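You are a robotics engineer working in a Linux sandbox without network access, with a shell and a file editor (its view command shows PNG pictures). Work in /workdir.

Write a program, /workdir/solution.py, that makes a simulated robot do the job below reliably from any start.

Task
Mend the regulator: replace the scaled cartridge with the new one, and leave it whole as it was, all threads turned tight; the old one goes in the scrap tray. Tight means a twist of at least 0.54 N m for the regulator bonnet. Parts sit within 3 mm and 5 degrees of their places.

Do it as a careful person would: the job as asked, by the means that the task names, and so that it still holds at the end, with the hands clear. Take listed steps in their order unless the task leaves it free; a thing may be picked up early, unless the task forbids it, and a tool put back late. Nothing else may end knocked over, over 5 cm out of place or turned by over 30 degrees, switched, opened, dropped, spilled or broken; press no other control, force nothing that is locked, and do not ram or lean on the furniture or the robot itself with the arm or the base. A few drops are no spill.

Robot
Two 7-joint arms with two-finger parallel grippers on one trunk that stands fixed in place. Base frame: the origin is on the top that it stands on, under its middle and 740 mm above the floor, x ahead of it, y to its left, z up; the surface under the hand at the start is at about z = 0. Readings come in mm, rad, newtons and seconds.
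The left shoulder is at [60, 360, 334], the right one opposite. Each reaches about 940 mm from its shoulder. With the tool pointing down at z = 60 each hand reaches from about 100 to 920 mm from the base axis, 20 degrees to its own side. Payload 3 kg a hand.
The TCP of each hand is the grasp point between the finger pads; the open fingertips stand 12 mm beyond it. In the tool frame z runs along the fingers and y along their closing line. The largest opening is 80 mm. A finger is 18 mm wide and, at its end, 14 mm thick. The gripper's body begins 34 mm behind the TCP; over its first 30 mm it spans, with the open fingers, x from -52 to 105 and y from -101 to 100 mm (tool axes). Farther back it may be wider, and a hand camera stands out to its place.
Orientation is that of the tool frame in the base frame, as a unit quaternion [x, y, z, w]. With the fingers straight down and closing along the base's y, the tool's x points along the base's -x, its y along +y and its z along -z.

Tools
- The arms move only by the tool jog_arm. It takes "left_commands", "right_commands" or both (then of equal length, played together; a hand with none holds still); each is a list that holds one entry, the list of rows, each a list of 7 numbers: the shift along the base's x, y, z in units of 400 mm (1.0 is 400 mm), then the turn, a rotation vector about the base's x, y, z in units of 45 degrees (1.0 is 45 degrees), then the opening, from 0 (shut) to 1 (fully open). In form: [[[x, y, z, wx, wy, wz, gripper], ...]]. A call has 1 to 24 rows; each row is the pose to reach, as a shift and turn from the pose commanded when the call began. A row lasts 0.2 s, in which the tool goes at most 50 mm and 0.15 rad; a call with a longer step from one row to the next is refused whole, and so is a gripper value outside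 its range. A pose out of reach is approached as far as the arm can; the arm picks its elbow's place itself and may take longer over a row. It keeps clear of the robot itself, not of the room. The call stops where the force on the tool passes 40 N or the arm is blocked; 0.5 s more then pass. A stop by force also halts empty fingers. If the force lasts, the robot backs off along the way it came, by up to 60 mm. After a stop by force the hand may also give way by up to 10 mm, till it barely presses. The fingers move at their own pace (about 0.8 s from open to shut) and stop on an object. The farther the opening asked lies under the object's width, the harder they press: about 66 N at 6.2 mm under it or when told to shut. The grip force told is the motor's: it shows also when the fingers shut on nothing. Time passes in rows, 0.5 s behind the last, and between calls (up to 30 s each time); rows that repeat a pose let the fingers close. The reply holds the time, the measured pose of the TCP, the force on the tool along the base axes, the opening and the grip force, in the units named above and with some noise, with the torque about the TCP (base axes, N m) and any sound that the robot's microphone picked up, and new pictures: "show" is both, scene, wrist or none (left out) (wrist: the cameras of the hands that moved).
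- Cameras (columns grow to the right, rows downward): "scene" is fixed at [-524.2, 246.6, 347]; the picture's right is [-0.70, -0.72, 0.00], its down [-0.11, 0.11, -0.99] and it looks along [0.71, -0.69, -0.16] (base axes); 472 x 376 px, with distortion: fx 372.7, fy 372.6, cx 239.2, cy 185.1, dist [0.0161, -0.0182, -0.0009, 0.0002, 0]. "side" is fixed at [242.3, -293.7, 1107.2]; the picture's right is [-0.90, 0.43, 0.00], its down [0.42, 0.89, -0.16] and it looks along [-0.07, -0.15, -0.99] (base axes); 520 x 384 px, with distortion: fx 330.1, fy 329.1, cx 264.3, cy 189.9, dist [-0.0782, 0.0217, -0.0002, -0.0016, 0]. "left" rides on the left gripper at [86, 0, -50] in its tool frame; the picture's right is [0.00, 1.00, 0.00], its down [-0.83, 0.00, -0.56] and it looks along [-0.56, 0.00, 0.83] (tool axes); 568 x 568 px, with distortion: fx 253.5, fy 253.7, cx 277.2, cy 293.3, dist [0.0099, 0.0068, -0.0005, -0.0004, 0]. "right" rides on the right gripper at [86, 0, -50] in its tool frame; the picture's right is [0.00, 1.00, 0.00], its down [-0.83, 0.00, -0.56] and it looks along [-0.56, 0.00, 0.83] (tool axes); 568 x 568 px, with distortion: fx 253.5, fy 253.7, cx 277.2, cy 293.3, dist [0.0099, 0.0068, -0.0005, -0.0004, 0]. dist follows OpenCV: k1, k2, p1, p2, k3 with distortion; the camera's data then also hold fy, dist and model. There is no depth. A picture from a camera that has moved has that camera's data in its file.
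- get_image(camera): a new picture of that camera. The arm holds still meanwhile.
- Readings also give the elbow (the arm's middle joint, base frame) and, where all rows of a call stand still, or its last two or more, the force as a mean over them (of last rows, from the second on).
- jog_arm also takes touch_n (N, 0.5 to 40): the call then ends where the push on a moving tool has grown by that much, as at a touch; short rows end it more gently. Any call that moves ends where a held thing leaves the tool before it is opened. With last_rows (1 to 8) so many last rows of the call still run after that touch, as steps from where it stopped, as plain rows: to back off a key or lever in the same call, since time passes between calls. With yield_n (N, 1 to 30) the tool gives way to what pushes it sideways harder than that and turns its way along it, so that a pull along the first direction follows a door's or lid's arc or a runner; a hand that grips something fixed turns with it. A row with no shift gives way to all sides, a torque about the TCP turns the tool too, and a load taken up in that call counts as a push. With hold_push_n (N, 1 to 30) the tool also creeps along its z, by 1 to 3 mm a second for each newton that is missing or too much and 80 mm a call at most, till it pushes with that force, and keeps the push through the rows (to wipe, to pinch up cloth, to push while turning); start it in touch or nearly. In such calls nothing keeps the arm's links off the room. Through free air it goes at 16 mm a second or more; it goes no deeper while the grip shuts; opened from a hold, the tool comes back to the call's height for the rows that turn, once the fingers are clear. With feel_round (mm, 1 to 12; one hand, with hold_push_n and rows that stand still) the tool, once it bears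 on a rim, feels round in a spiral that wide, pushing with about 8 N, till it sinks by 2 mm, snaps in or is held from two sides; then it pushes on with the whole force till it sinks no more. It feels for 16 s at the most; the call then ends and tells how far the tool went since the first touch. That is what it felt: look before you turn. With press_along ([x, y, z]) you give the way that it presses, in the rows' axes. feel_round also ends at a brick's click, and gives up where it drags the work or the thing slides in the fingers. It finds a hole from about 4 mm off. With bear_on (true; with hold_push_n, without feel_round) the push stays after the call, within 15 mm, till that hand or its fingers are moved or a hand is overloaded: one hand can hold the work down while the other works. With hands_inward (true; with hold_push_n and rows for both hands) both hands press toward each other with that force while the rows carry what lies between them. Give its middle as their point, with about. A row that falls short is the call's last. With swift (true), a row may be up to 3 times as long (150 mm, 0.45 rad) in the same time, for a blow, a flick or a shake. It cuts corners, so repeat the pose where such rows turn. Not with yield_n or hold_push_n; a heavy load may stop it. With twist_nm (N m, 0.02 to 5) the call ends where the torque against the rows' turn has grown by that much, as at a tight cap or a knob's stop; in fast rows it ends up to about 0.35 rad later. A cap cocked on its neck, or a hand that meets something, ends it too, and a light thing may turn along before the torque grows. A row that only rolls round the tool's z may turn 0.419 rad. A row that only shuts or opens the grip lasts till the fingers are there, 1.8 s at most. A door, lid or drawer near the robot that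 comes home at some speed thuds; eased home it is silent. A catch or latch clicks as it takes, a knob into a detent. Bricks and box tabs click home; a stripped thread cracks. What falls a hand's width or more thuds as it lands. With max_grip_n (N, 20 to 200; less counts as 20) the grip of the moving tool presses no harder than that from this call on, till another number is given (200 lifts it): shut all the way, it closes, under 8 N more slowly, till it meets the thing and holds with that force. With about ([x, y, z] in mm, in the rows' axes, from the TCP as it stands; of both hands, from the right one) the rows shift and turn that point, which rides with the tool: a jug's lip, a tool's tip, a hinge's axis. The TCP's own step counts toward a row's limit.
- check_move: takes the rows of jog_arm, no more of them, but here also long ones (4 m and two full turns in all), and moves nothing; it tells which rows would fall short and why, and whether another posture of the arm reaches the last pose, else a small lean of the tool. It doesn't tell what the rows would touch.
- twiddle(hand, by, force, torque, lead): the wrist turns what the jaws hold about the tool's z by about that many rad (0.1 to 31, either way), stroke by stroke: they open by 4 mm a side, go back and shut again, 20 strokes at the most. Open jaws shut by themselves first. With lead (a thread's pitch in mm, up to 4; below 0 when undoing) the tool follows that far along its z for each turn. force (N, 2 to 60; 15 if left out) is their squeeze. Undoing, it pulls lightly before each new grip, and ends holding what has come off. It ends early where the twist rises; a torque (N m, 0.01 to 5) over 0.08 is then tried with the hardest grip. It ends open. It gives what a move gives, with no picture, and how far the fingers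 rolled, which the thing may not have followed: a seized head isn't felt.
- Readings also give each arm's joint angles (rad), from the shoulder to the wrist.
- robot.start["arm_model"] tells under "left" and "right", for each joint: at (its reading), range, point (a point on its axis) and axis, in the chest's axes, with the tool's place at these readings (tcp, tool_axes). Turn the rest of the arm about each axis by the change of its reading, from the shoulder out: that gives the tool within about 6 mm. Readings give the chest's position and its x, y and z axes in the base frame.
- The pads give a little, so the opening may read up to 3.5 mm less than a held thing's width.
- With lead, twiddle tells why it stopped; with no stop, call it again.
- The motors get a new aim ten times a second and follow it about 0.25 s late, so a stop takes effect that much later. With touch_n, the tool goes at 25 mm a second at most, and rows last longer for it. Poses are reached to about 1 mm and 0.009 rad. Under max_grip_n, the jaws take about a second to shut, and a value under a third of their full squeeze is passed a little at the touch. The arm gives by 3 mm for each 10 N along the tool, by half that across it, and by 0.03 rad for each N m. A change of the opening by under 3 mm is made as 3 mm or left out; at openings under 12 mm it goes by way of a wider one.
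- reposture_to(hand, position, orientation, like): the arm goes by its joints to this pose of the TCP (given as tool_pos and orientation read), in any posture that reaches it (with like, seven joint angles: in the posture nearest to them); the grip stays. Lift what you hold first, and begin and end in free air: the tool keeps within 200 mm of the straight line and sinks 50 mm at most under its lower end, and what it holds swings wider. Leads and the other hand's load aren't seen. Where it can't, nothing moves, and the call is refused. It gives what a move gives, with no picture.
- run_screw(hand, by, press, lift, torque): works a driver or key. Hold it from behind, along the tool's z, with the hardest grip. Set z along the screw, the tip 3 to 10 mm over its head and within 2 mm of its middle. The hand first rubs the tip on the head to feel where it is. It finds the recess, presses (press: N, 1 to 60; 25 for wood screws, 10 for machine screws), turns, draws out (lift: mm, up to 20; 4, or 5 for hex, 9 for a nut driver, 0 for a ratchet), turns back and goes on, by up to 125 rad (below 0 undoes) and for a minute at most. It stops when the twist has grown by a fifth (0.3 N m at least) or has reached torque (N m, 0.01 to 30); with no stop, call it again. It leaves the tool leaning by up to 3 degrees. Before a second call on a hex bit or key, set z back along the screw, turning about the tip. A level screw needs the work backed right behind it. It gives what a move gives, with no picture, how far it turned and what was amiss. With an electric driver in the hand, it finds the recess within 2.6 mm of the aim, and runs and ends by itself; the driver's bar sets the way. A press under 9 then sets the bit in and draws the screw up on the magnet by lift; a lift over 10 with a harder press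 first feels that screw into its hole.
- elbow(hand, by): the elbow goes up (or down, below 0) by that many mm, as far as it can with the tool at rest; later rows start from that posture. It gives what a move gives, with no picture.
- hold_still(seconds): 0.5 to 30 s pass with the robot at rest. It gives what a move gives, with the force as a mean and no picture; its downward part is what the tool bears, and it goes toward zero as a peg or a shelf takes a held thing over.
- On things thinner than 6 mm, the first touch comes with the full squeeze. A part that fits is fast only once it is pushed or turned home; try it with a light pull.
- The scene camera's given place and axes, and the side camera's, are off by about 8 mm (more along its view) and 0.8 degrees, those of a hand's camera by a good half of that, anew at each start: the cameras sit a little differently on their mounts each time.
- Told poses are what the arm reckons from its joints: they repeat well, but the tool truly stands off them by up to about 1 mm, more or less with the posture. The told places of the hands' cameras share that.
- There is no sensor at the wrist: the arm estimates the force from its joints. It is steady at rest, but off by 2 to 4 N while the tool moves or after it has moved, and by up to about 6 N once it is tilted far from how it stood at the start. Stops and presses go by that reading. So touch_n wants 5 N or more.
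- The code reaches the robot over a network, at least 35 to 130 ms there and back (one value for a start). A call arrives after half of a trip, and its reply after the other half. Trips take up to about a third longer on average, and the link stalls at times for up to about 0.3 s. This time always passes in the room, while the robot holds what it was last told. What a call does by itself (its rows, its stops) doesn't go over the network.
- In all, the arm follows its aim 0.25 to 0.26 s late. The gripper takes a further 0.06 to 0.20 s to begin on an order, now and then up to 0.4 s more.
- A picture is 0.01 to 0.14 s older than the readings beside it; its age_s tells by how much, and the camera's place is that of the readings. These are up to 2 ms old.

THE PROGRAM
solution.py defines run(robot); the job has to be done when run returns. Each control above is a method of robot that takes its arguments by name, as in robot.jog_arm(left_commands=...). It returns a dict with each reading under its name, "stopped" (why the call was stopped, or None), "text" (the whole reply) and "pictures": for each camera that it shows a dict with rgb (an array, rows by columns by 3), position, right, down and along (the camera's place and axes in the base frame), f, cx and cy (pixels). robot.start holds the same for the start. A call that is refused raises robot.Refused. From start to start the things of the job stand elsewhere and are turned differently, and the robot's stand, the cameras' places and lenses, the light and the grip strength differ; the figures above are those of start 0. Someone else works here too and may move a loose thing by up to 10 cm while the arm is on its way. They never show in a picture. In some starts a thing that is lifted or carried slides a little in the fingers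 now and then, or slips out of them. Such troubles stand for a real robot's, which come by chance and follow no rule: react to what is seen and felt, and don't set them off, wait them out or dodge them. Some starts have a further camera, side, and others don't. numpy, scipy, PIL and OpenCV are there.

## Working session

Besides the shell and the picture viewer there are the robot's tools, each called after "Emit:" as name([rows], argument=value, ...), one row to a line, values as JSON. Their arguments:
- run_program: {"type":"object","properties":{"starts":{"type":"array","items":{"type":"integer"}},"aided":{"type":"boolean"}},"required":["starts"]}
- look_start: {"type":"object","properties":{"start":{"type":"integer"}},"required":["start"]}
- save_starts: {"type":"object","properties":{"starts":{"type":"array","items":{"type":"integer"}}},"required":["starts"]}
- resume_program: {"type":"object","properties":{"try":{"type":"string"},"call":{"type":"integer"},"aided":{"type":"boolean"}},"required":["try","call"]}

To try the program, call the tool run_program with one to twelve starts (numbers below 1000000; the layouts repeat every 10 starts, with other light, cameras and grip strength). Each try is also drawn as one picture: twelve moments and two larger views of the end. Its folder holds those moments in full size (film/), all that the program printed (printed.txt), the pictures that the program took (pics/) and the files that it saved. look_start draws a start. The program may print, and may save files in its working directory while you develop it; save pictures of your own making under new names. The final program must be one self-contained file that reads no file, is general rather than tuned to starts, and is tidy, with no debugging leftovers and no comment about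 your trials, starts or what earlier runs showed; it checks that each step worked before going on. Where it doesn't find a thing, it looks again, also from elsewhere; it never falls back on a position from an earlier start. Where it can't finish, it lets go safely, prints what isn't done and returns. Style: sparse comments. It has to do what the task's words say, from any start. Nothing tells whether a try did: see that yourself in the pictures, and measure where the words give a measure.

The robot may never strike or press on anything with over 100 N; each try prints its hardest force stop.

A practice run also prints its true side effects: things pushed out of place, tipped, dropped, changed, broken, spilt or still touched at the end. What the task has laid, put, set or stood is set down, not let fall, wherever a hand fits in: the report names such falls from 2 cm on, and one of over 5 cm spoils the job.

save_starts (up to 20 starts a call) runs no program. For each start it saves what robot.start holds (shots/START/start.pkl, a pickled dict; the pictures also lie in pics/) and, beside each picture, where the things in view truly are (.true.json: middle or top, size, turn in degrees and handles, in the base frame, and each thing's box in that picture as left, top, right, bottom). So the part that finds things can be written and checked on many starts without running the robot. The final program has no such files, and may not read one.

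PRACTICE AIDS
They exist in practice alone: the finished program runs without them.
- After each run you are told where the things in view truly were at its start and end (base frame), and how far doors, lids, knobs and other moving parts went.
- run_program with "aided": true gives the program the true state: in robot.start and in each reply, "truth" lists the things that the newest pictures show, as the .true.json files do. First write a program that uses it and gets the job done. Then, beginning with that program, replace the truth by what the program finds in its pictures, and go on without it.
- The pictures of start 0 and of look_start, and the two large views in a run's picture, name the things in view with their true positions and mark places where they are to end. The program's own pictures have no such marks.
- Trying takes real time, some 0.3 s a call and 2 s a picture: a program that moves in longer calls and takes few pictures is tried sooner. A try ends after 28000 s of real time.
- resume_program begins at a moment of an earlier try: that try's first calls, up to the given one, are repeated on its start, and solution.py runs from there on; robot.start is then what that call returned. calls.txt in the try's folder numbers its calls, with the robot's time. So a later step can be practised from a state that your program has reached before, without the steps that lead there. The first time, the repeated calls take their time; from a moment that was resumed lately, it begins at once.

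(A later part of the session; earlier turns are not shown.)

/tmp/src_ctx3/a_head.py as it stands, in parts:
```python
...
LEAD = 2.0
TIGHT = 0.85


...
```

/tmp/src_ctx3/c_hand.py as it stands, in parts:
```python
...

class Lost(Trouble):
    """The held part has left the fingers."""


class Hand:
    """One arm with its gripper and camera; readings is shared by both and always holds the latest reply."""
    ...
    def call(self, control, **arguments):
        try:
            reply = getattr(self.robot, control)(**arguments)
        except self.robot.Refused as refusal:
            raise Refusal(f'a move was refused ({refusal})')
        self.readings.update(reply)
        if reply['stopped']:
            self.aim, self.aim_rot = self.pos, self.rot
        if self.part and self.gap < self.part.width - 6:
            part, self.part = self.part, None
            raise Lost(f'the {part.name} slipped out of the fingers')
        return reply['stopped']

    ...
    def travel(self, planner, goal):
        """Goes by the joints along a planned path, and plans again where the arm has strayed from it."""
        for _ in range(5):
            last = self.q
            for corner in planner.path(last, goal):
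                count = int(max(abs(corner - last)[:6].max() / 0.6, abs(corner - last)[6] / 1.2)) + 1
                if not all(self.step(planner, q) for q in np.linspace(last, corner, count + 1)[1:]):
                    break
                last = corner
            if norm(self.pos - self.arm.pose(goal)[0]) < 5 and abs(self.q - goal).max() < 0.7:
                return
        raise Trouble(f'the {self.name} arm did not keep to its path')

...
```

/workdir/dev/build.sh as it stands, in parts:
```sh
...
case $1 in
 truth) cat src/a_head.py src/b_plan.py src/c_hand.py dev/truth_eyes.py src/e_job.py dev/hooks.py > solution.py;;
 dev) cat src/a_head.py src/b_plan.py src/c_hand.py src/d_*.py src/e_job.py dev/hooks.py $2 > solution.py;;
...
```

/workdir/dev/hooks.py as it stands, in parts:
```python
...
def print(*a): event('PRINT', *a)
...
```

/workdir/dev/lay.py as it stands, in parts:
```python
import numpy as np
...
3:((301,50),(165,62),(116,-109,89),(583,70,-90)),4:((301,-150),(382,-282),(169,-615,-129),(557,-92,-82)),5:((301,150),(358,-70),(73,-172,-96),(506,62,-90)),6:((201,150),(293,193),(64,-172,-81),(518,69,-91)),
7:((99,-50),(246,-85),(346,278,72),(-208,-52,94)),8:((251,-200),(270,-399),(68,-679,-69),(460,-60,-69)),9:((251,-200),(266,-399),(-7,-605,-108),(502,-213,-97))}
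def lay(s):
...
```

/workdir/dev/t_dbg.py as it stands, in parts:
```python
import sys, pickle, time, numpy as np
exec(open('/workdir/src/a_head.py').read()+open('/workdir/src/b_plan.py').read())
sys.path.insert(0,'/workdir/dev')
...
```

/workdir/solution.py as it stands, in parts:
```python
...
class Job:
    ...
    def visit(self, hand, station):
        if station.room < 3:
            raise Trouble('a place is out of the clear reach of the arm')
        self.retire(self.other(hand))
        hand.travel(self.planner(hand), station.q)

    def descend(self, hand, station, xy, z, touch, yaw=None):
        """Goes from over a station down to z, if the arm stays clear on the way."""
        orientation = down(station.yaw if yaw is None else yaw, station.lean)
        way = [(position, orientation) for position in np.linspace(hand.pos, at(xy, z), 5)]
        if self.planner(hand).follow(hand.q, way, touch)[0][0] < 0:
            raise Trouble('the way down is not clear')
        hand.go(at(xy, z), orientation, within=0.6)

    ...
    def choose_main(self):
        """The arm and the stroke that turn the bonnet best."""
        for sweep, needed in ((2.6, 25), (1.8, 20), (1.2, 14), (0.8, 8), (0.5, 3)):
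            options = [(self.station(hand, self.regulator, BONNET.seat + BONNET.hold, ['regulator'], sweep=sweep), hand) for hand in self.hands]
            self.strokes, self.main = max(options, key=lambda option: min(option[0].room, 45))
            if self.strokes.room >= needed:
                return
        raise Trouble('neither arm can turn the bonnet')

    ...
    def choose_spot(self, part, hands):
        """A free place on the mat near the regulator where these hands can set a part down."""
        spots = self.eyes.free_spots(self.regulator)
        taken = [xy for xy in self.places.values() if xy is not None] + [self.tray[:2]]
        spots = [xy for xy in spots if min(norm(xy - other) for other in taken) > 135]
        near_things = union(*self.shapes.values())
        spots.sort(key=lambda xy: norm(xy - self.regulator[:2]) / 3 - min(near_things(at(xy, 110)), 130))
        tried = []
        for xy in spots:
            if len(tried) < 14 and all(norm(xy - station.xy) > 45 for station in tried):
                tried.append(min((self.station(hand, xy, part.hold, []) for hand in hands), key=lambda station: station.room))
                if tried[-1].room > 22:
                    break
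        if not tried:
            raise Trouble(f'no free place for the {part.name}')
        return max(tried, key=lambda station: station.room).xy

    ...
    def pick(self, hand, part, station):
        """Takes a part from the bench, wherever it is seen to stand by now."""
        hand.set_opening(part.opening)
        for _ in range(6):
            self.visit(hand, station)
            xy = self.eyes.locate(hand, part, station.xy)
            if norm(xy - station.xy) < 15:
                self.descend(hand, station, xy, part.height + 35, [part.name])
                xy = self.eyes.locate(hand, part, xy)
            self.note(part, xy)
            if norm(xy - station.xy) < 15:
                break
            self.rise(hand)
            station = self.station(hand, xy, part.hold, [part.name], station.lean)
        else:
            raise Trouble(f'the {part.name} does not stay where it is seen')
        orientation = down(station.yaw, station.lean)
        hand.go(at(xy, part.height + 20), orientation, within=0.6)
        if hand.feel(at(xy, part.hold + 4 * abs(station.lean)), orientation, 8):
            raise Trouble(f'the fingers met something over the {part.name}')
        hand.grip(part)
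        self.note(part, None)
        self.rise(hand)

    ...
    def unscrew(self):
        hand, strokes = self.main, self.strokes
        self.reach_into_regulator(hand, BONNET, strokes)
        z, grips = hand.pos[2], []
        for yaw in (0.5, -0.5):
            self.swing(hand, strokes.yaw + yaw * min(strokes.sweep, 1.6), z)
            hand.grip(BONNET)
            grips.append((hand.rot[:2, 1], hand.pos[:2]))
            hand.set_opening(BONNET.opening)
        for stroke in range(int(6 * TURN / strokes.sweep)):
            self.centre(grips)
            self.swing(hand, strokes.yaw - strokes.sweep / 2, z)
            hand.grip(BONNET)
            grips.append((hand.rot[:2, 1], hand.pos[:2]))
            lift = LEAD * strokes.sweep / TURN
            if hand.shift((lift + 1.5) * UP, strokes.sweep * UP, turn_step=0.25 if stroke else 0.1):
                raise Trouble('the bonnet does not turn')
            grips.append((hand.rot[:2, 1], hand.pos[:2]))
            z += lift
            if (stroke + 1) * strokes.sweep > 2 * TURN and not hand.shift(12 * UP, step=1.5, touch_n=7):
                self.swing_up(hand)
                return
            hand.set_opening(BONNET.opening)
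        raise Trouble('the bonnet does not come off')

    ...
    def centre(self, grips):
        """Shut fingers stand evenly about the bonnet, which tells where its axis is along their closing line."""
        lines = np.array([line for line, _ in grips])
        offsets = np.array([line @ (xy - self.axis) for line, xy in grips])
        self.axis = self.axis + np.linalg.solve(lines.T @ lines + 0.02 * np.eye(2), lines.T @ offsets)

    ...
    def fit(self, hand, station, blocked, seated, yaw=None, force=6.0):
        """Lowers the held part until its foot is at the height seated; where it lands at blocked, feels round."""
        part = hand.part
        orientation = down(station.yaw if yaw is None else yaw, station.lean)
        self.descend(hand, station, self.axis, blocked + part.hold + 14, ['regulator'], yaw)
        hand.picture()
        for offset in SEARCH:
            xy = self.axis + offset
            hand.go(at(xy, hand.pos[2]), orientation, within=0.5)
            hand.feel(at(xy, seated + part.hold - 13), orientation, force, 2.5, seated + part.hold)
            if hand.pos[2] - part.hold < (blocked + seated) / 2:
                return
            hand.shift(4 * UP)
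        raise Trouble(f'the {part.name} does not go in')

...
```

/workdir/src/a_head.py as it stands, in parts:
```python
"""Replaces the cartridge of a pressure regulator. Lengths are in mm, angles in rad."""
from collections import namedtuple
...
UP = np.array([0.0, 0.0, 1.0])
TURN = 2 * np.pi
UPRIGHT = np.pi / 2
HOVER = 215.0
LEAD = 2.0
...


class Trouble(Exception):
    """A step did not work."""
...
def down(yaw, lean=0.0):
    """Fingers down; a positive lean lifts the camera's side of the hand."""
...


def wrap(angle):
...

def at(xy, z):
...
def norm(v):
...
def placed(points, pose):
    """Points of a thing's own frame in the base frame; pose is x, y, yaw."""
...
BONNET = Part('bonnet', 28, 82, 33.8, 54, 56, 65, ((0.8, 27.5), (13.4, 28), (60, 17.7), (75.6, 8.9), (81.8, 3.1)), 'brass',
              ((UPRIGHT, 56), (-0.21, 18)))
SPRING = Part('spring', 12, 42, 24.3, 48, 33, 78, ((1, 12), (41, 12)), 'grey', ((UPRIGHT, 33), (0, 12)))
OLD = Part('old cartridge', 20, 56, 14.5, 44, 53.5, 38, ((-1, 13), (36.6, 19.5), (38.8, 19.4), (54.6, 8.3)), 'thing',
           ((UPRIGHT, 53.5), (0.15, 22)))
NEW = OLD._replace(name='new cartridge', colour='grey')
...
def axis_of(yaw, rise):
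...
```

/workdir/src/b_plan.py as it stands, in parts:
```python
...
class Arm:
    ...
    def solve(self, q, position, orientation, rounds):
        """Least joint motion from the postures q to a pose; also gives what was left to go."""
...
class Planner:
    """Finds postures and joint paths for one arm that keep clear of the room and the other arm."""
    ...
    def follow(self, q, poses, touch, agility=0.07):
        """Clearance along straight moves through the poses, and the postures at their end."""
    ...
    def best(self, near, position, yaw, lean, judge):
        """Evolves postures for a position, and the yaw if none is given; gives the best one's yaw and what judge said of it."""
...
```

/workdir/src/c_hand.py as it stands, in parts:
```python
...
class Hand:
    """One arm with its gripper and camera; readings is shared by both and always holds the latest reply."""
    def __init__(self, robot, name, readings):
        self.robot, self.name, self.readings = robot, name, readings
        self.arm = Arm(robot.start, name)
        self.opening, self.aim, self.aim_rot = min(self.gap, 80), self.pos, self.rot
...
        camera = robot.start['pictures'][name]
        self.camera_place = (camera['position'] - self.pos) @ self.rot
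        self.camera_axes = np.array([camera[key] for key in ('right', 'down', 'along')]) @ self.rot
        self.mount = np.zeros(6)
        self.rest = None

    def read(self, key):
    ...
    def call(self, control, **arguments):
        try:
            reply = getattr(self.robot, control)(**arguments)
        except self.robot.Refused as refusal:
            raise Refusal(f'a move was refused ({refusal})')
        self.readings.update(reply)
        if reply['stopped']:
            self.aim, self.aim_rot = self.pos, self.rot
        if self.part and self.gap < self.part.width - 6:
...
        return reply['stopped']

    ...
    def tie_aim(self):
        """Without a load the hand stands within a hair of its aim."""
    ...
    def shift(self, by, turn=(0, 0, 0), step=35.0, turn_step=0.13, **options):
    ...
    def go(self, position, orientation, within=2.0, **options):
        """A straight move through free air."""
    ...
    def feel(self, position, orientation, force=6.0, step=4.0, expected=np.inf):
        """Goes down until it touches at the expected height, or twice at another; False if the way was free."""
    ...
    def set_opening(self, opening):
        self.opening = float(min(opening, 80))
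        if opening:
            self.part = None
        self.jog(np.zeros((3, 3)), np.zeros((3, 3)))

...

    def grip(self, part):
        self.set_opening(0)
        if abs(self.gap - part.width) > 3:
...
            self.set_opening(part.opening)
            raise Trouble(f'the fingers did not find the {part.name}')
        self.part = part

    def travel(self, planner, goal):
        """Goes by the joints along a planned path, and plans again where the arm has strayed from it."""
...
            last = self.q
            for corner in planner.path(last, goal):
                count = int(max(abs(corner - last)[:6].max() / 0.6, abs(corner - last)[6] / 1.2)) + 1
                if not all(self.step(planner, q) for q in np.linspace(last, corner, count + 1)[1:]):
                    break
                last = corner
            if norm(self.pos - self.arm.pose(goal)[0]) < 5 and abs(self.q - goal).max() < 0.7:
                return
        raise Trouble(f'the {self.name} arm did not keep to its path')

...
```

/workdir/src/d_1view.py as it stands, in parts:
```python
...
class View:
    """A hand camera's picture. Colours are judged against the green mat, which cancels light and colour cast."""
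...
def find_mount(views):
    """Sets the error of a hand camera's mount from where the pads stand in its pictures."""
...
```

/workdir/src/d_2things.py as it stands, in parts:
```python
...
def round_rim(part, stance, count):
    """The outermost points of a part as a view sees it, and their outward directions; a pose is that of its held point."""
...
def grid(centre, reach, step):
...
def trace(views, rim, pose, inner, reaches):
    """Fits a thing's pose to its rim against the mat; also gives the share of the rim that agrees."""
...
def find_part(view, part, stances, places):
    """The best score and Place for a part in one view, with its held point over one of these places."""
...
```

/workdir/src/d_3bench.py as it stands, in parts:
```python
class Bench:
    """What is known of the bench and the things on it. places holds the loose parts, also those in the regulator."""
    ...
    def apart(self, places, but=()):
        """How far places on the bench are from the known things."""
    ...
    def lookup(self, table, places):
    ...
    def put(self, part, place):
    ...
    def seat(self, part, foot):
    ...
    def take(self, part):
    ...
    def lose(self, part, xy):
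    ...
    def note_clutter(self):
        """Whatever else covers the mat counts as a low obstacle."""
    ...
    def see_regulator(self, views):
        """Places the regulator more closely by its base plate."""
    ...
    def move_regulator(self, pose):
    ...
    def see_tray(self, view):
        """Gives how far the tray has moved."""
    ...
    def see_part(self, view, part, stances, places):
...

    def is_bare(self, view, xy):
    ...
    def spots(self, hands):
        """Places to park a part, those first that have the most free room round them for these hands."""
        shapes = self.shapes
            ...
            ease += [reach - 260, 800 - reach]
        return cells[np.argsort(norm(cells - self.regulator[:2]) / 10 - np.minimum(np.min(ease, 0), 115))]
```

View /workdir/view/m1.png

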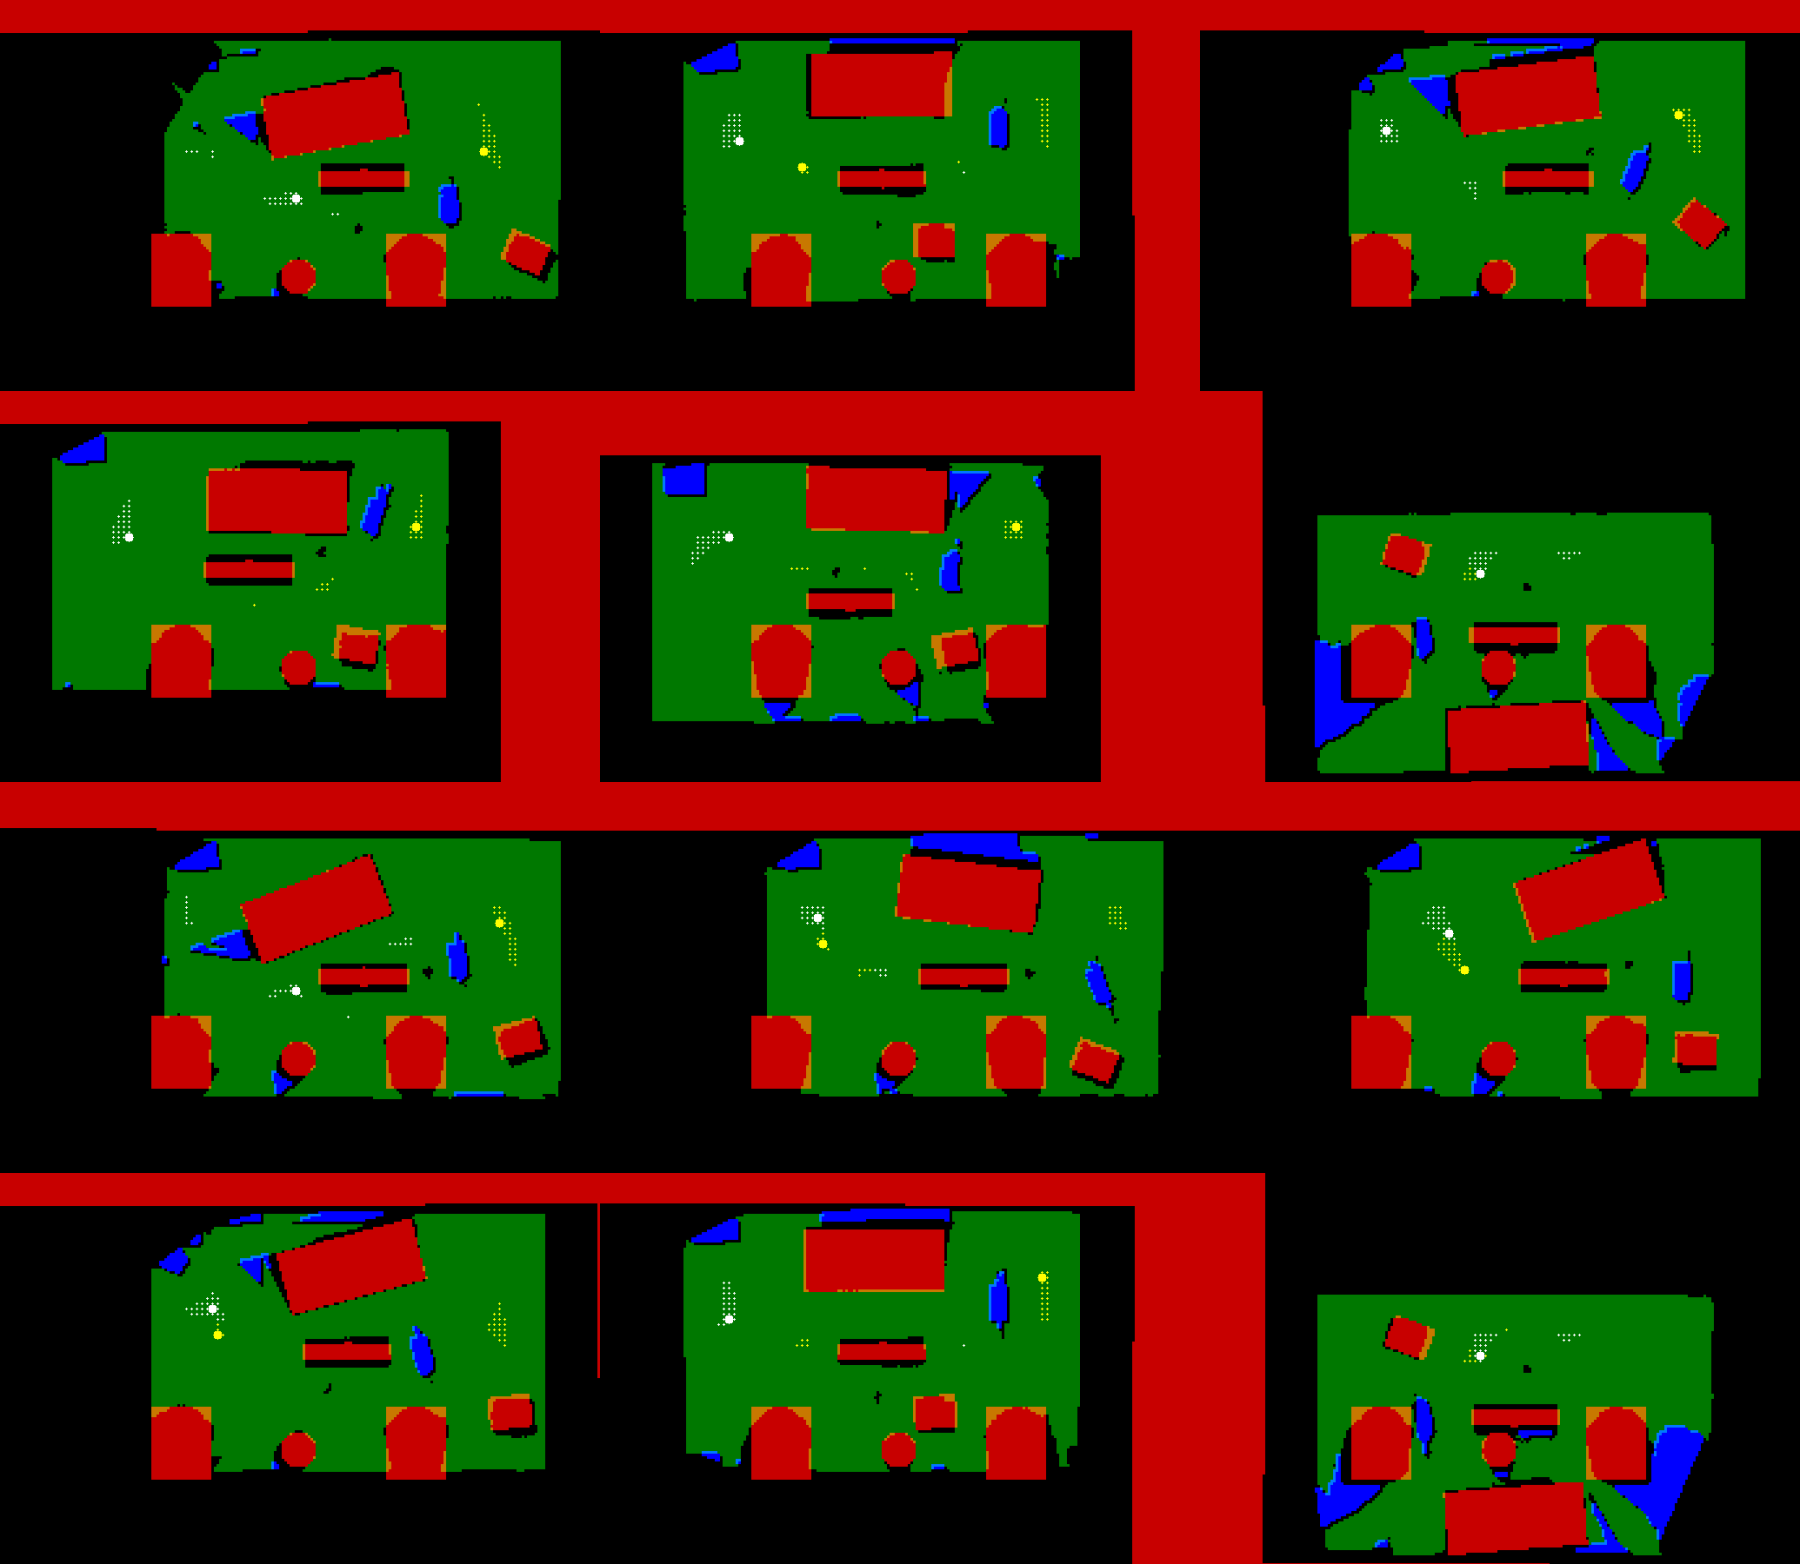

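```bash
cd /workdir; python3 - <<'E'
def sub(f, a, b):
    s=open(f).read(); assert s.count(a)==1, (f,a,s.count(a)); open(f,'w').write(s.replace(a,b))
sub('src/d_3bench.py','self.regulator[:2]) / 20 -','self.regulator[:2]) / 10 -')
sub('dev/lay.py','(-170,-50,90)','(-208,-52,94)')
f='src/c_hand.py'
sub(f,'''class Lost(Trouble):
    """The held part has left the fingers."""


''','')
sub(f,"        self.part = None\n        camera","        self.part = self.grasp = self.dropped = None\n        camera")
sub(f,'''            part, self.part = self.part, None
            raise Lost(f'the {part.name} slipped out of the fingers')
''','''            self.dropped, self.part = self.part, None
            raise Trouble(f'the {self.dropped.name} slipped out of the fingers')
''')
sub(f,'''        if abs(self.gap - part.width) > 3:
            self.set_opening(part.opening)
            raise Trouble(f'the fingers did not find the {part.name}')
        self.part = part
''','''        if abs(self.gap - part.width) > 3:
            self.dropped = part
            self.set_opening(part.opening)
            raise Trouble(f'the fingers did not find the {part.name}')
        self.part = part
''')
sub(f,"        for _ in range(5):\n            last = self.q","        for _ in range(10):\n            last = self.q")
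sub(f,"    def grip(self, part):",'''    def rise(self):
        self.go(at(self.aim, max(self.pos[2], HOVER)), self.aim_rot, within=5)

    def grip(self, part):''')
E
cat > src/e_job.py <<'E'


# The job

# How a part is taken: the hand's yaw (None for any) and lean, and the lean at which the part then stands upright.
# Once it is held, point is its held point in the tool frame, and stance its Place with the yaw counted from the hand's.
Grasp = namedtuple('Grasp', 'yaw lean upright point stance', defaults=(None, None))
STRAIGHT = Grasp(None, 0.0, 0.0)


def grasps(place):
    if place.rise == UPRIGHT:
        return [Grasp(None, lean, lean) for lean in (0.0, 0.25, -0.35, 0.45)]
    tip = UPRIGHT - place.rise
    return [Grasp(place.yaw + np.pi * flip, lean, lean + (tip if flip else -tip))
            for flip, lean in ((1, -0.3), (0, 0.7), (0, 0.5), (1, 0.0), (0, 0.0))]


def grip_point(place, grasp):
    """The TCP for a grasp; a leaning fingertip is kept off the part's shoulder and off the bench."""
    def reach(lean):
        return 12 * np.cos(lean) + 9 * abs(np.sin(lean))
    point = at(place.xy, place.z) + axis_of(place.yaw, place.rise) * max(reach(grasp.upright) - 12, 0)
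    return at(point, max(point[2], reach(grasp.lean) + 2))


class Job:
    def __init__(self, robot):
        self.robot = robot
        readings = dict(robot.start)
        self.hands = [Hand(robot, name, readings) for name in ('right', 'left')]
        self.views = [View(robot.start['pictures'][hand.name], hand, self.hands) for hand in self.hands]
        self.bench = Bench(self.hands)
        self.main = self.strokes = None
        self.scrapped = False
        self.spoilt_spots = []

    # Getting about

    def other(self, hand):
        return self.hands[hand is self.hands[0]]

    def planner(self, hand, other_at_rest=False):
        other = self.other(hand)
        return Planner(hand.arm, self.bench.shapes, (other.arm, other.rest if other_at_rest else other.q), bool(hand.part))

    def station(self, hand, position, touch, yaw=None, lean=0.0, sweep=0.0, near=None):
        return self.planner(hand, True).station(hand.q if near is None else near, position, touch, yaw, lean, sweep)

    def best_station(self, hand, positions, touch, lean, near=None):
        stations = []
        for position in positions:
            stations.append(self.station(hand, position, touch, lean=lean, near=near))
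            if stations[-1].room > 25:
                break
        return max(stations, key=lambda station: station.room)

    def choose_rest(self, hand):
        planner, regulator = self.planner(hand), self.bench.regulator[:2]
        places = [at(hand.arm.shoulder, 440) + 390 * axis_of(angle * np.sign(hand.arm.shoulder[1]), 0) for angle in (1.0, 0.6, 0.2, -0.2)]
        stations = [planner.station(hand.q, place, None) for place in places]
        hand.rest = max(stations, key=lambda station: min(station.room, 35) + min(norm(station.xy - regulator), 600) / 20).q

    def choose_main(self):
        """The arm and the stroke that turn the bonnet best."""
        position = at(self.bench.regulator, BONNET.seat + BONNET.hold)
        for sweep, needed in ((2.6, 25), (1.8, 20), (1.2, 14), (0.8, 3)):
            options = [(self.station(hand, position, ['regulator'], sweep=sweep), hand) for hand in self.hands]
            strokes, main = max(options, key=lambda option: min(option[0].room, 45))
            if strokes.room >= needed:
                return strokes, main
        raise Trouble('neither arm can turn the bonnet')

    def retire(self, hand):
        if abs(hand.q - hand.rest).max() > 0.35:
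            hand.travel(self.planner(hand), hand.rest)

    def visit(self, hand, station):
        if station.room < 3:
            raise Trouble('a place is out of the clear reach of the arm')
        self.retire(self.other(hand))
        hand.travel(self.planner(hand), station.q)

    def descend(self, hand, position, orientation, touch):
        way = [(between, orientation) for between in np.linspace(hand.pos, position, 5)]
        if self.planner(hand).follow(hand.q, way, touch)[0][0] < 0:
            raise Trouble('the way down is not clear')
        hand.go(position, orientation, within=0.6)

    # Looking

    def look(self, hand):
        return View(self.robot.get_image(camera=hand.name)['pictures'][hand.name], hand, self.hands)

    def look_round(self, centres):
        """Views from high up at these places, from one side after another."""
        for centre, yaw in ((centre, yaw) for centre in centres for yaw in (0, np.pi, UPRIGHT, -UPRIGHT)):
            position = at(centre, 400) - 130 * axis_of(yaw, 0)
            for hand in sorted(self.hands, key=lambda hand: norm(hand.pos - position)):
                station = self.station(hand, position, None, yaw)
                if station.room > 20:
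                    self.visit(hand, station)
                    yield self.look(hand)
                    break

    def survey(self):
        bench = self.bench
        for hand, way in zip(self.hands, (1, -1)):
            if hand.rest is None:
                hand.rest = hand.q
                hand.go(at(hand.pos - [np.clip(hand.pos[0] - 420, 0, 60), 0, 0], 440), hand.rot)
                for _ in range(2):
                    hand.shift((0, 0, 0), way * UPRIGHT * UP, turn_step=0.3)
                    self.views.append(self.look(hand))
                hand.rest = hand.q
            find_mount([view for view in self.views if view.hand is hand and view.gap > 70])
        more = self.look_round([(280, 0), (280, -280), (280, 280)])
        while not bench.read(self.views):
            view = next(more, None)
            if view is None:
                break
            self.views.append(view)
        if bench.regulator is None or bench.tray is None:
            raise Trouble('the regulator or the scrap tray is not to be seen')
        for part in (OLD, SPRING, BONNET):
            bench.seat(part, part.seat)
        self.find(NEW, bench.regulator[:2], self.views, NEW.stances[:1])
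        bench.note_clutter()
        for hand in self.hands:
            self.choose_rest(hand)

    def find(self, part, near, views=(), stances=None):
        """Looks all over the bench for a part: in the views at hand, then from several sides."""
        places = grid(near, 800, 4).reshape(-1, 2)
        centres = [near, *(np.add(near, (0, side)) for side in (-300, 300))]
        found = [self.bench.see_part(view, part, stances or part.stances, places) for view in views]
        more = self.look_round(centres)
        while not found or max(score for score, _ in found) < 0.4:
            view = next(more, None)
            if view is None:
                break
            found.append(self.bench.see_part(view, part, part.stances, places))
        score, place = max(found, key=lambda entry: entry[0], default=(0, None))
        if score < 0.28:
            raise Trouble(f'the {part.name} is not to be seen')
        self.bench.put(part, place)

    def recall(self, part):
        """Finds a part that went missing. What is not on the bench lies in the regulator or the tray, if it was lost there."""
        bench = self.bench
        if part in bench.missing:
            xy = bench.missing[part]
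            try:
                self.find(part, xy)
            except Trouble:
                if norm(xy - bench.regulator[:2]) < 45:
                    bench.seat(part, THREAD_START if part is BONNET else part.seat)
                elif part is OLD and norm(xy - bench.tray[:2]) < 45:
                    bench.take(part)
                    self.scrapped = True
                else:
                    raise

    def check_place(self, part, views, within):
        """Updates a part's place from the latest view; it has to be about where it was thought to be."""
        bench = self.bench
        was = bench.places[part]
        score, place = bench.see_part(views[-1], part, [was[2:]], grid(was.xy, 135, 3).reshape(-1, 2))
        if score < 0.22:
            bench.lose(part, was.xy)
            raise Trouble(f'the {part.name} is not where it was')
        still = norm(place.xy - was.xy) < within and abs(wrap(place.yaw - was.yaw)) < 0.3
        pose, _ = trace(views if still else views[-1:], round_rim(part, place[2:], 72), np.r_[place.xy, place.yaw], 'thing', (5, 3, 2))
        bench.put(part, place._replace(xy=pose[:2], yaw=0.0 if place.rise == UPRIGHT else pose[2]))
        if not still:
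            raise Trouble(f'the {part.name} has been moved')

    # Picking up and setting down

    def approach(self, hand, part, station, grasp):
        """Brings the open fingers round a part, on the bench or in the regulator."""
        bench, inside = self.bench, part in self.bench.stack

        def pose(above):
            place = bench.places[part]
            yaw = station.yaw if grasp.yaw is None else station.yaw + wrap(2 * (place.yaw - station.yaw)) / 2
            top = part.height - part.hold if place.rise == UPRIGHT else part.radius
            return grip_point(place, grasp) + (above + top if above else 0) * UP, down(yaw, grasp.lean)
        hand.set_opening(part.opening)
        self.visit(hand, station)
        if not inside:
            views = [self.look(hand)]
            self.check_place(part, views, 15)
            self.descend(hand, *pose(38), [part.name])
            self.check_place(part, views + [self.look(hand)], 5)
        self.descend(hand, *pose(20), ['regulator' if inside else part.name])
        position, orientation = pose(0)
        if hand.feel(position, orientation, 8):
            if hand.pos[2] > position[2] + 6:
                hand.dropped = part
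                raise Trouble(f'the fingers met something over the {part.name}')
            hand.go(at(position, hand.pos[2] + 1), orientation)

    def hold(self, hand, part, grasp):
        """Notes how the fingers hold a part, which now goes with the hand."""
        place = self.bench.places[part]
        point = (at(place.xy, place.z) - hand.pos) @ hand.rot * [1, 0, 1]
        stance = place._replace(yaw=place.yaw - hand.yaw, z=part.hold if place.rise == UPRIGHT else place.z)
        hand.grasp = grasp._replace(point=point, stance=stance)
        self.bench.take(part)

    def pick(self, hand, part, station, grasp):
        self.approach(hand, part, station, grasp)
        hand.grip(part)
        seated = part in self.bench.stack
        if seated and hand.shift(20 * UP, step=2):
            raise Trouble(f'the {part.name} does not come out')
        self.hold(hand, part, grasp)
        if seated:
            hand.grasp = hand.grasp._replace(point=hand.grasp.point + 20 * UP @ hand.rot)
        hand.rise()

    def fetch(self, part, goals, touch):
        """Takes a part so that it can be stood with its foot at one of the goals; gives the hand and its station there."""
        place = self.bench.places[part]
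        beside = ['regulator' if part in self.bench.stack else part.name]
        options = []
        for grasp, hand in ((grasp, hand) for grasp in grasps(place) for hand in (self.main, self.other(self.main))):
            source = self.station(hand, grip_point(place, grasp), beside, grasp.yaw, grasp.lean)
            if source.room >= 3:
                goal = self.best_station(hand, goals + part.hold * UP, touch, grasp.upright, source.q)
                options.append((min(source.room, goal.room), hand, grasp, source, goal))
                if options[-1][0] > 20:
                    break
        if not options:
            raise Trouble(f'the {part.name} is out of clear reach')
        room, hand, grasp, source, goal = max(options, key=lambda option: option[0] if option[0] >= 6 else min(option[3].room, 30) - 99)
        self.pick(hand, part, source, grasp)
        if room < 6:
            self.park(hand, self.hands)
            raise Trouble(f'no arm can take the {part.name} all the way')
        return hand, goal

    def set_down(self, hand, station, z, touch):
        """Lowers the held part until it stands, which should be with its held point at the height z."""
        part, orientation = hand.part, down(station.yaw, station.lean)
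        position = at(station.xy, z) - orientation @ hand.grasp.point
        self.descend(hand, position + 14 * UP, orientation, touch)
        if not hand.feel(position - 12 * UP, orientation, step=1.5, expected=position[2]) or abs(hand.pos[2] - position[2]) > 9:
            self.spoilt_spots.append(station.xy)
            raise Trouble(f'the {part.name} did not come to stand')
        xy = (hand.pos + hand.rot @ hand.grasp.point)[:2]
        hand.set_opening(part.opening)
        return xy

    def park(self, hand, takers=None):
        """Puts the held part on the mat, the way it was when picked up."""
        part, stance = hand.part, hand.grasp.stance
        spots = []
        for xy in self.bench.spots(takers or [hand]):
            if len(spots) < 12 and all(norm(xy - other) > 60 for other in spots + self.spoilt_spots):
                spots.append(xy)
        if not spots:
            raise Trouble(f'no free place for the {part.name}')
        station = self.best_station(hand, [at(xy, max(stance.z, 17)) for xy in spots], [], hand.grasp.lean)
        self.visit(hand, station)
        if not self.bench.is_bare(self.look(hand), station.xy):
            self.spoilt_spots.append(station.xy)
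            raise Trouble(f'no free place for the {part.name}')
        xy = self.set_down(hand, station, stance.z, [])
        self.bench.put(part, stance._replace(xy=xy, yaw=0.0 if stance.rise == UPRIGHT else stance.yaw + hand.yaw))
        hand.rise()

    def fit(self, part, blocked, seated):
        """Lowers a part into the regulator until its foot is at the height seated; where it lands at blocked, feels round."""
        self.recall(part)
        foot = at(self.bench.regulator, seated)
        hand, station = self.fetch(part, foot[None], ['regulator'])
        self.visit(hand, station)
        orientation = down(station.yaw, station.lean)
        home = foot + part.hold * UP - orientation @ hand.grasp.point
        self.descend(hand, home + (blocked - seated + 10) * UP, orientation, ['regulator'])
        for offset in SEARCH:
            hand.go(at(home + offset, hand.pos[2]), orientation, within=0.5)
            hand.feel(home + offset - 10 * UP, orientation, step=2, expected=home[2])
            if hand.pos[2] - home[2] < (blocked - seated) / 2:
                break
            hand.shift(4 * UP)
        else:
            raise Trouble(f'the {part.name} does not go in')
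        if part is NEW:
            hand.go(hand.pos + 2 * UP, orientation)
            depth = hand.aim[2] - home[2] + 17
            hand.shift(-depth * UP, step=depth / 21.5, touch_n=29)
        if abs(hand.pos[2] - home[2]) > 4.5:
            raise Trouble(f'the {part.name} does not go home')
        self.bench.seat(part, seated)
        hand.set_opening(part.opening)
        hand.rise()

    # The bonnet's thread

    def reach_bonnet(self):
        if self.main is None:
            strokes, hand = self.choose_main()
            self.visit(hand, strokes)
            views = []
            for way in (-0.4, 0.4):
                hand.go(at(strokes.xy, HOVER), down(strokes.yaw + way * strokes.sweep))
                views.append(self.look(hand))
            self.bench.see_regulator(views)
            self.strokes, self.main = strokes, hand
        self.approach(self.main, BONNET, self.strokes, STRAIGHT)
        return self.main, self.strokes

    def regrip(self, way):
        """Takes the bonnet afresh, at this share of the stroke from its middle."""
        hand, place = self.main, self.bench.places[BONNET]
        hand.set_opening(BONNET.opening)
        hand.tie_aim()
        hand.go(at(place.xy, place.z), down(self.strokes.yaw + way * self.strokes.sweep), turn_step=0.14)
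        hand.grip(BONNET)

    def follow_thread(self, turn):
        foot = self.bench.places[BONNET].z - BONNET.hold + LEAD * turn / TURN
        self.bench.seat(BONNET, np.clip(foot, BONNET.seat, THREAD_START + 1))

    def centre(self, grips):
        """Shut fingers stand evenly about the bonnet, which tells where its axis is along their closing line."""
        hand, pose = self.main, self.bench.regulator
        grips.append((hand.rot[:2, 1], hand.pos[:2]))
        lines = np.array([line for line, _ in grips])
        offsets = np.array([line @ (xy - pose[:2]) for line, xy in grips])
        self.bench.move_regulator(pose + at(np.linalg.solve(lines.T @ lines + 0.02 * np.eye(2), lines.T @ offsets), 0))

    def unscrew(self):
        hand, strokes = self.reach_bonnet()
        grips = []
        for way in (0.5, -0.1):
            self.regrip(way)
            self.centre(grips)
        for stroke in range(int(6 * TURN / strokes.sweep)):
            self.regrip(-0.5)
            self.centre(grips)
            if hand.shift((LEAD * strokes.sweep / TURN + 1.5) * UP, strokes.sweep * UP, turn_step=0.25 if stroke else 0.1):
                raise Trouble('the bonnet does not turn')
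            self.centre(grips)
            self.follow_thread(strokes.sweep)
            if self.bench.places[BONNET].z - BONNET.hold > THREAD_START - 2 and not hand.shift(12 * UP, step=1.5, touch_n=7):
                self.bench.seat(BONNET, hand.pos[2] - BONNET.hold)
                self.hold(hand, BONNET, STRAIGHT)
                hand.rise()
                return
        raise Trouble('the bonnet does not come off')

    def tighten(self, slack):
        """Turns on in small steps while the thread resists; True once it is tight, or the fingers slip at a twist high enough."""
        twists = []
        for _ in range(11):
            self.main.shift((0, 0, 0), -0.04 * UP)
            twists.append(self.main.twist - slack)
            if min(twists[-2:]) > TIGHT - 0.1 and twists[-1] > TIGHT and len(twists) > 1:
                return True
            if len(twists) > 2 and max(twists[-3:]) < 0.25:
                return False
        return np.mean(twists[-5:]) > TIGHT - 0.15

    def screw_on(self):
        if BONNET not in self.bench.stack:
            self.fit(BONNET, 89, THREAD_START)
        hand, strokes = self.reach_bonnet()
        slack = []
        for _ in range(int(7 * TURN / strokes.sweep)):
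            self.regrip(0.5)
            slack.append(hand.twist)
            left, before = self.bench.places[BONNET].z - BONNET.hold - BONNET.seat, hand.yaw
            stopped = hand.shift(-(LEAD * strokes.sweep / TURN + 0.7) * UP, -strokes.sweep * UP,
                                 turn_step=0.16 if left > 1.5 else 0.1, twist_nm=0.3)
            turn = (before - hand.yaw + 0.3) % TURN - 0.3
            self.follow_thread(-turn)
            if stopped and turn < strokes.sweep - 0.45 and self.tighten(np.mean(slack)):
                if left - LEAD * turn / TURN > 2.5:
                    break
                hand.set_opening(BONNET.opening)
                hand.rise()
                return
        hand.set_opening(BONNET.opening)
        hand.rise()
        self.unscrew()
        raise Trouble('the bonnet does not run home on its thread')

    # The steps

    def take_bonnet_off(self):
        self.recall(BONNET)
        if BONNET in self.bench.stack:
            self.unscrew()
            self.park(self.main)

    def take_spring_out(self):
        self.recall(SPRING)
        if SPRING in self.bench.stack:
            station = self.station(self.main, grip_point(self.bench.places[SPRING], STRAIGHT), ['regulator'])
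            self.pick(self.main, SPRING, station, STRAIGHT)
            self.park(self.main)

    def tray_places(self):
        return placed([(0, 0, 4), (0, 25, 4), (0, -25, 4), (12, 0, 4), (-12, 0, 4)], self.bench.tray)

    def scrap_old(self):
        self.recall(OLD)
        if self.scrapped:
            return
        hand, station = self.fetch(OLD, self.tray_places(), ['tray'])
        for _ in range(4):
            self.visit(hand, station)
            self.bench.see_tray(self.look(hand))
            if norm(self.tray_places()[:, :2] - station.xy).min() < 10:
                self.set_down(hand, station, 4 + OLD.hold, ['tray'])
                self.scrapped = True
                hand.rise()
                return
            station = self.best_station(hand, self.tray_places() + OLD.hold * UP, ['tray'], station.lean)
        raise Trouble('the scrap tray does not stay in its place')

    def stand_clear(self):
        for hand in self.hands:
            self.retire(hand)

    def recover(self):
        """After a trouble: the hands come up, and a part that is still held goes onto the bench."""
        for hand in self.hands:
            if hand.dropped:
                self.bench.lose(hand.dropped, hand.pos[:2])
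                part, hand.dropped = hand.dropped, None
                hand.set_opening(part.opening)
            if hand.part in self.bench.stack:
                hand.set_opening(hand.part.opening)
            hand.rise()
            if hand.part:
                self.park(hand)

    def let_go(self):
        """Lowers what cannot be parked onto whatever is under it."""
        for hand in self.hands:
            if hand.part and hand.feel(at(hand.pos, 0), hand.aim_rot):
                hand.set_opening(hand.part.opening)
                hand.rise()

    def attempt(self, step, tries):
        """Gives None when the step has worked, else its last trouble."""
        trouble = None
        for _ in range(tries):
            try:
                if trouble:
                    self.recover()
                return step()
            except Trouble as found:
                trouble = found
        return trouble

    def run(self):
        steps = [('find the regulator, the scrap tray and the new cartridge', self.survey, 3),
                 ('take the bonnet off', self.take_bonnet_off, 8),
                 ('take the spring out', self.take_spring_out, 8),
                 ('put the old cartridge in the scrap tray', self.scrap_old, 12),
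                 ('fit the new cartridge', lambda: self.fit(NEW, 74, NEW.seat), 12),
                 ('fit the spring', lambda: self.fit(SPRING, 93, SPRING.seat), 12),
                 ('screw the bonnet on tight', self.screw_on, 12),
                 ('move the hands clear', self.stand_clear, 3)]
        for n, (_, step, tries) in enumerate(steps):
            trouble = self.attempt(step, tries)
            if trouble:
                if self.attempt(self.recover, 3):
                    self.attempt(self.let_go, 1)
                print(f'Stopped, as {trouble}. Not done: ' + '; '.join(name for name, _, _ in steps[n:]) + '.')
                return


def run(robot):
    Job(robot).run()
E
python3 - <<'E'
def sub(f, a, b):
    s=open(f).read(); assert s.count(a)==1, (f,a,s.count(a)); open(f,'w').write(s.replace(a,b))
sub('/workdir/src/a_head.py',"LEAD = 2.0\n","LEAD = 2.0\nTHREAD_START = 71.0\n")
sub('/workdir/src/a_head.py',"TIGHT = 0.85\n","TIGHT = 0.82\nSEARCH = [np.array([np.cos(a), np.sin(a), 0]) * r for r, n in ((0, 1), (1.6, 6), (3.2, 12)) for a in np.arange(n) * TURN / n]\n")
sub('/workdir/src/d_3bench.py','''        """The Place of a part, if the view shows it at one of these places."""
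        places = places[self.lookup(self.top, places) & (self.apart(places, [part.name, 'clutter']) > 5)]
        score, place = find_part(view, part, stances, places)
        return place if score > 0.3 else None
''','''        """The best score and Place for a part among those of these places that nothing else takes up."""
        places = places[self.lookup(self.top, places)]
        return find_part(view, part, stances, places[self.apart(places, [part.name, 'clutter']) > 5])
''')
E
cat src/a_head.py | head -20
```

```text
"""Replaces the cartridge of a pressure regulator. Lengths are in mm, angles in rad."""
from collections import namedtuple

import cv2
import numpy as np
from scipy.optimize import least_squares, minimize
from scipy.spatial.transform import Rotation

UP = np.array([0.0, 0.0, 1.0])
TURN = 2 * np.pi
UPRIGHT = np.pi / 2
HOVER = 215.0
LEAD = 2.0
THREAD_START = 71.0
TIGHT = 0.82
SEARCH = [np.array([np.cos(a), np.sin(a), 0]) * r for r, n in ((0, 1), (1.6, 6), (3.2, 12)) for a in np.arange(n) * TURN / n]


class Trouble(Exception):
    """A step did not work."""
```

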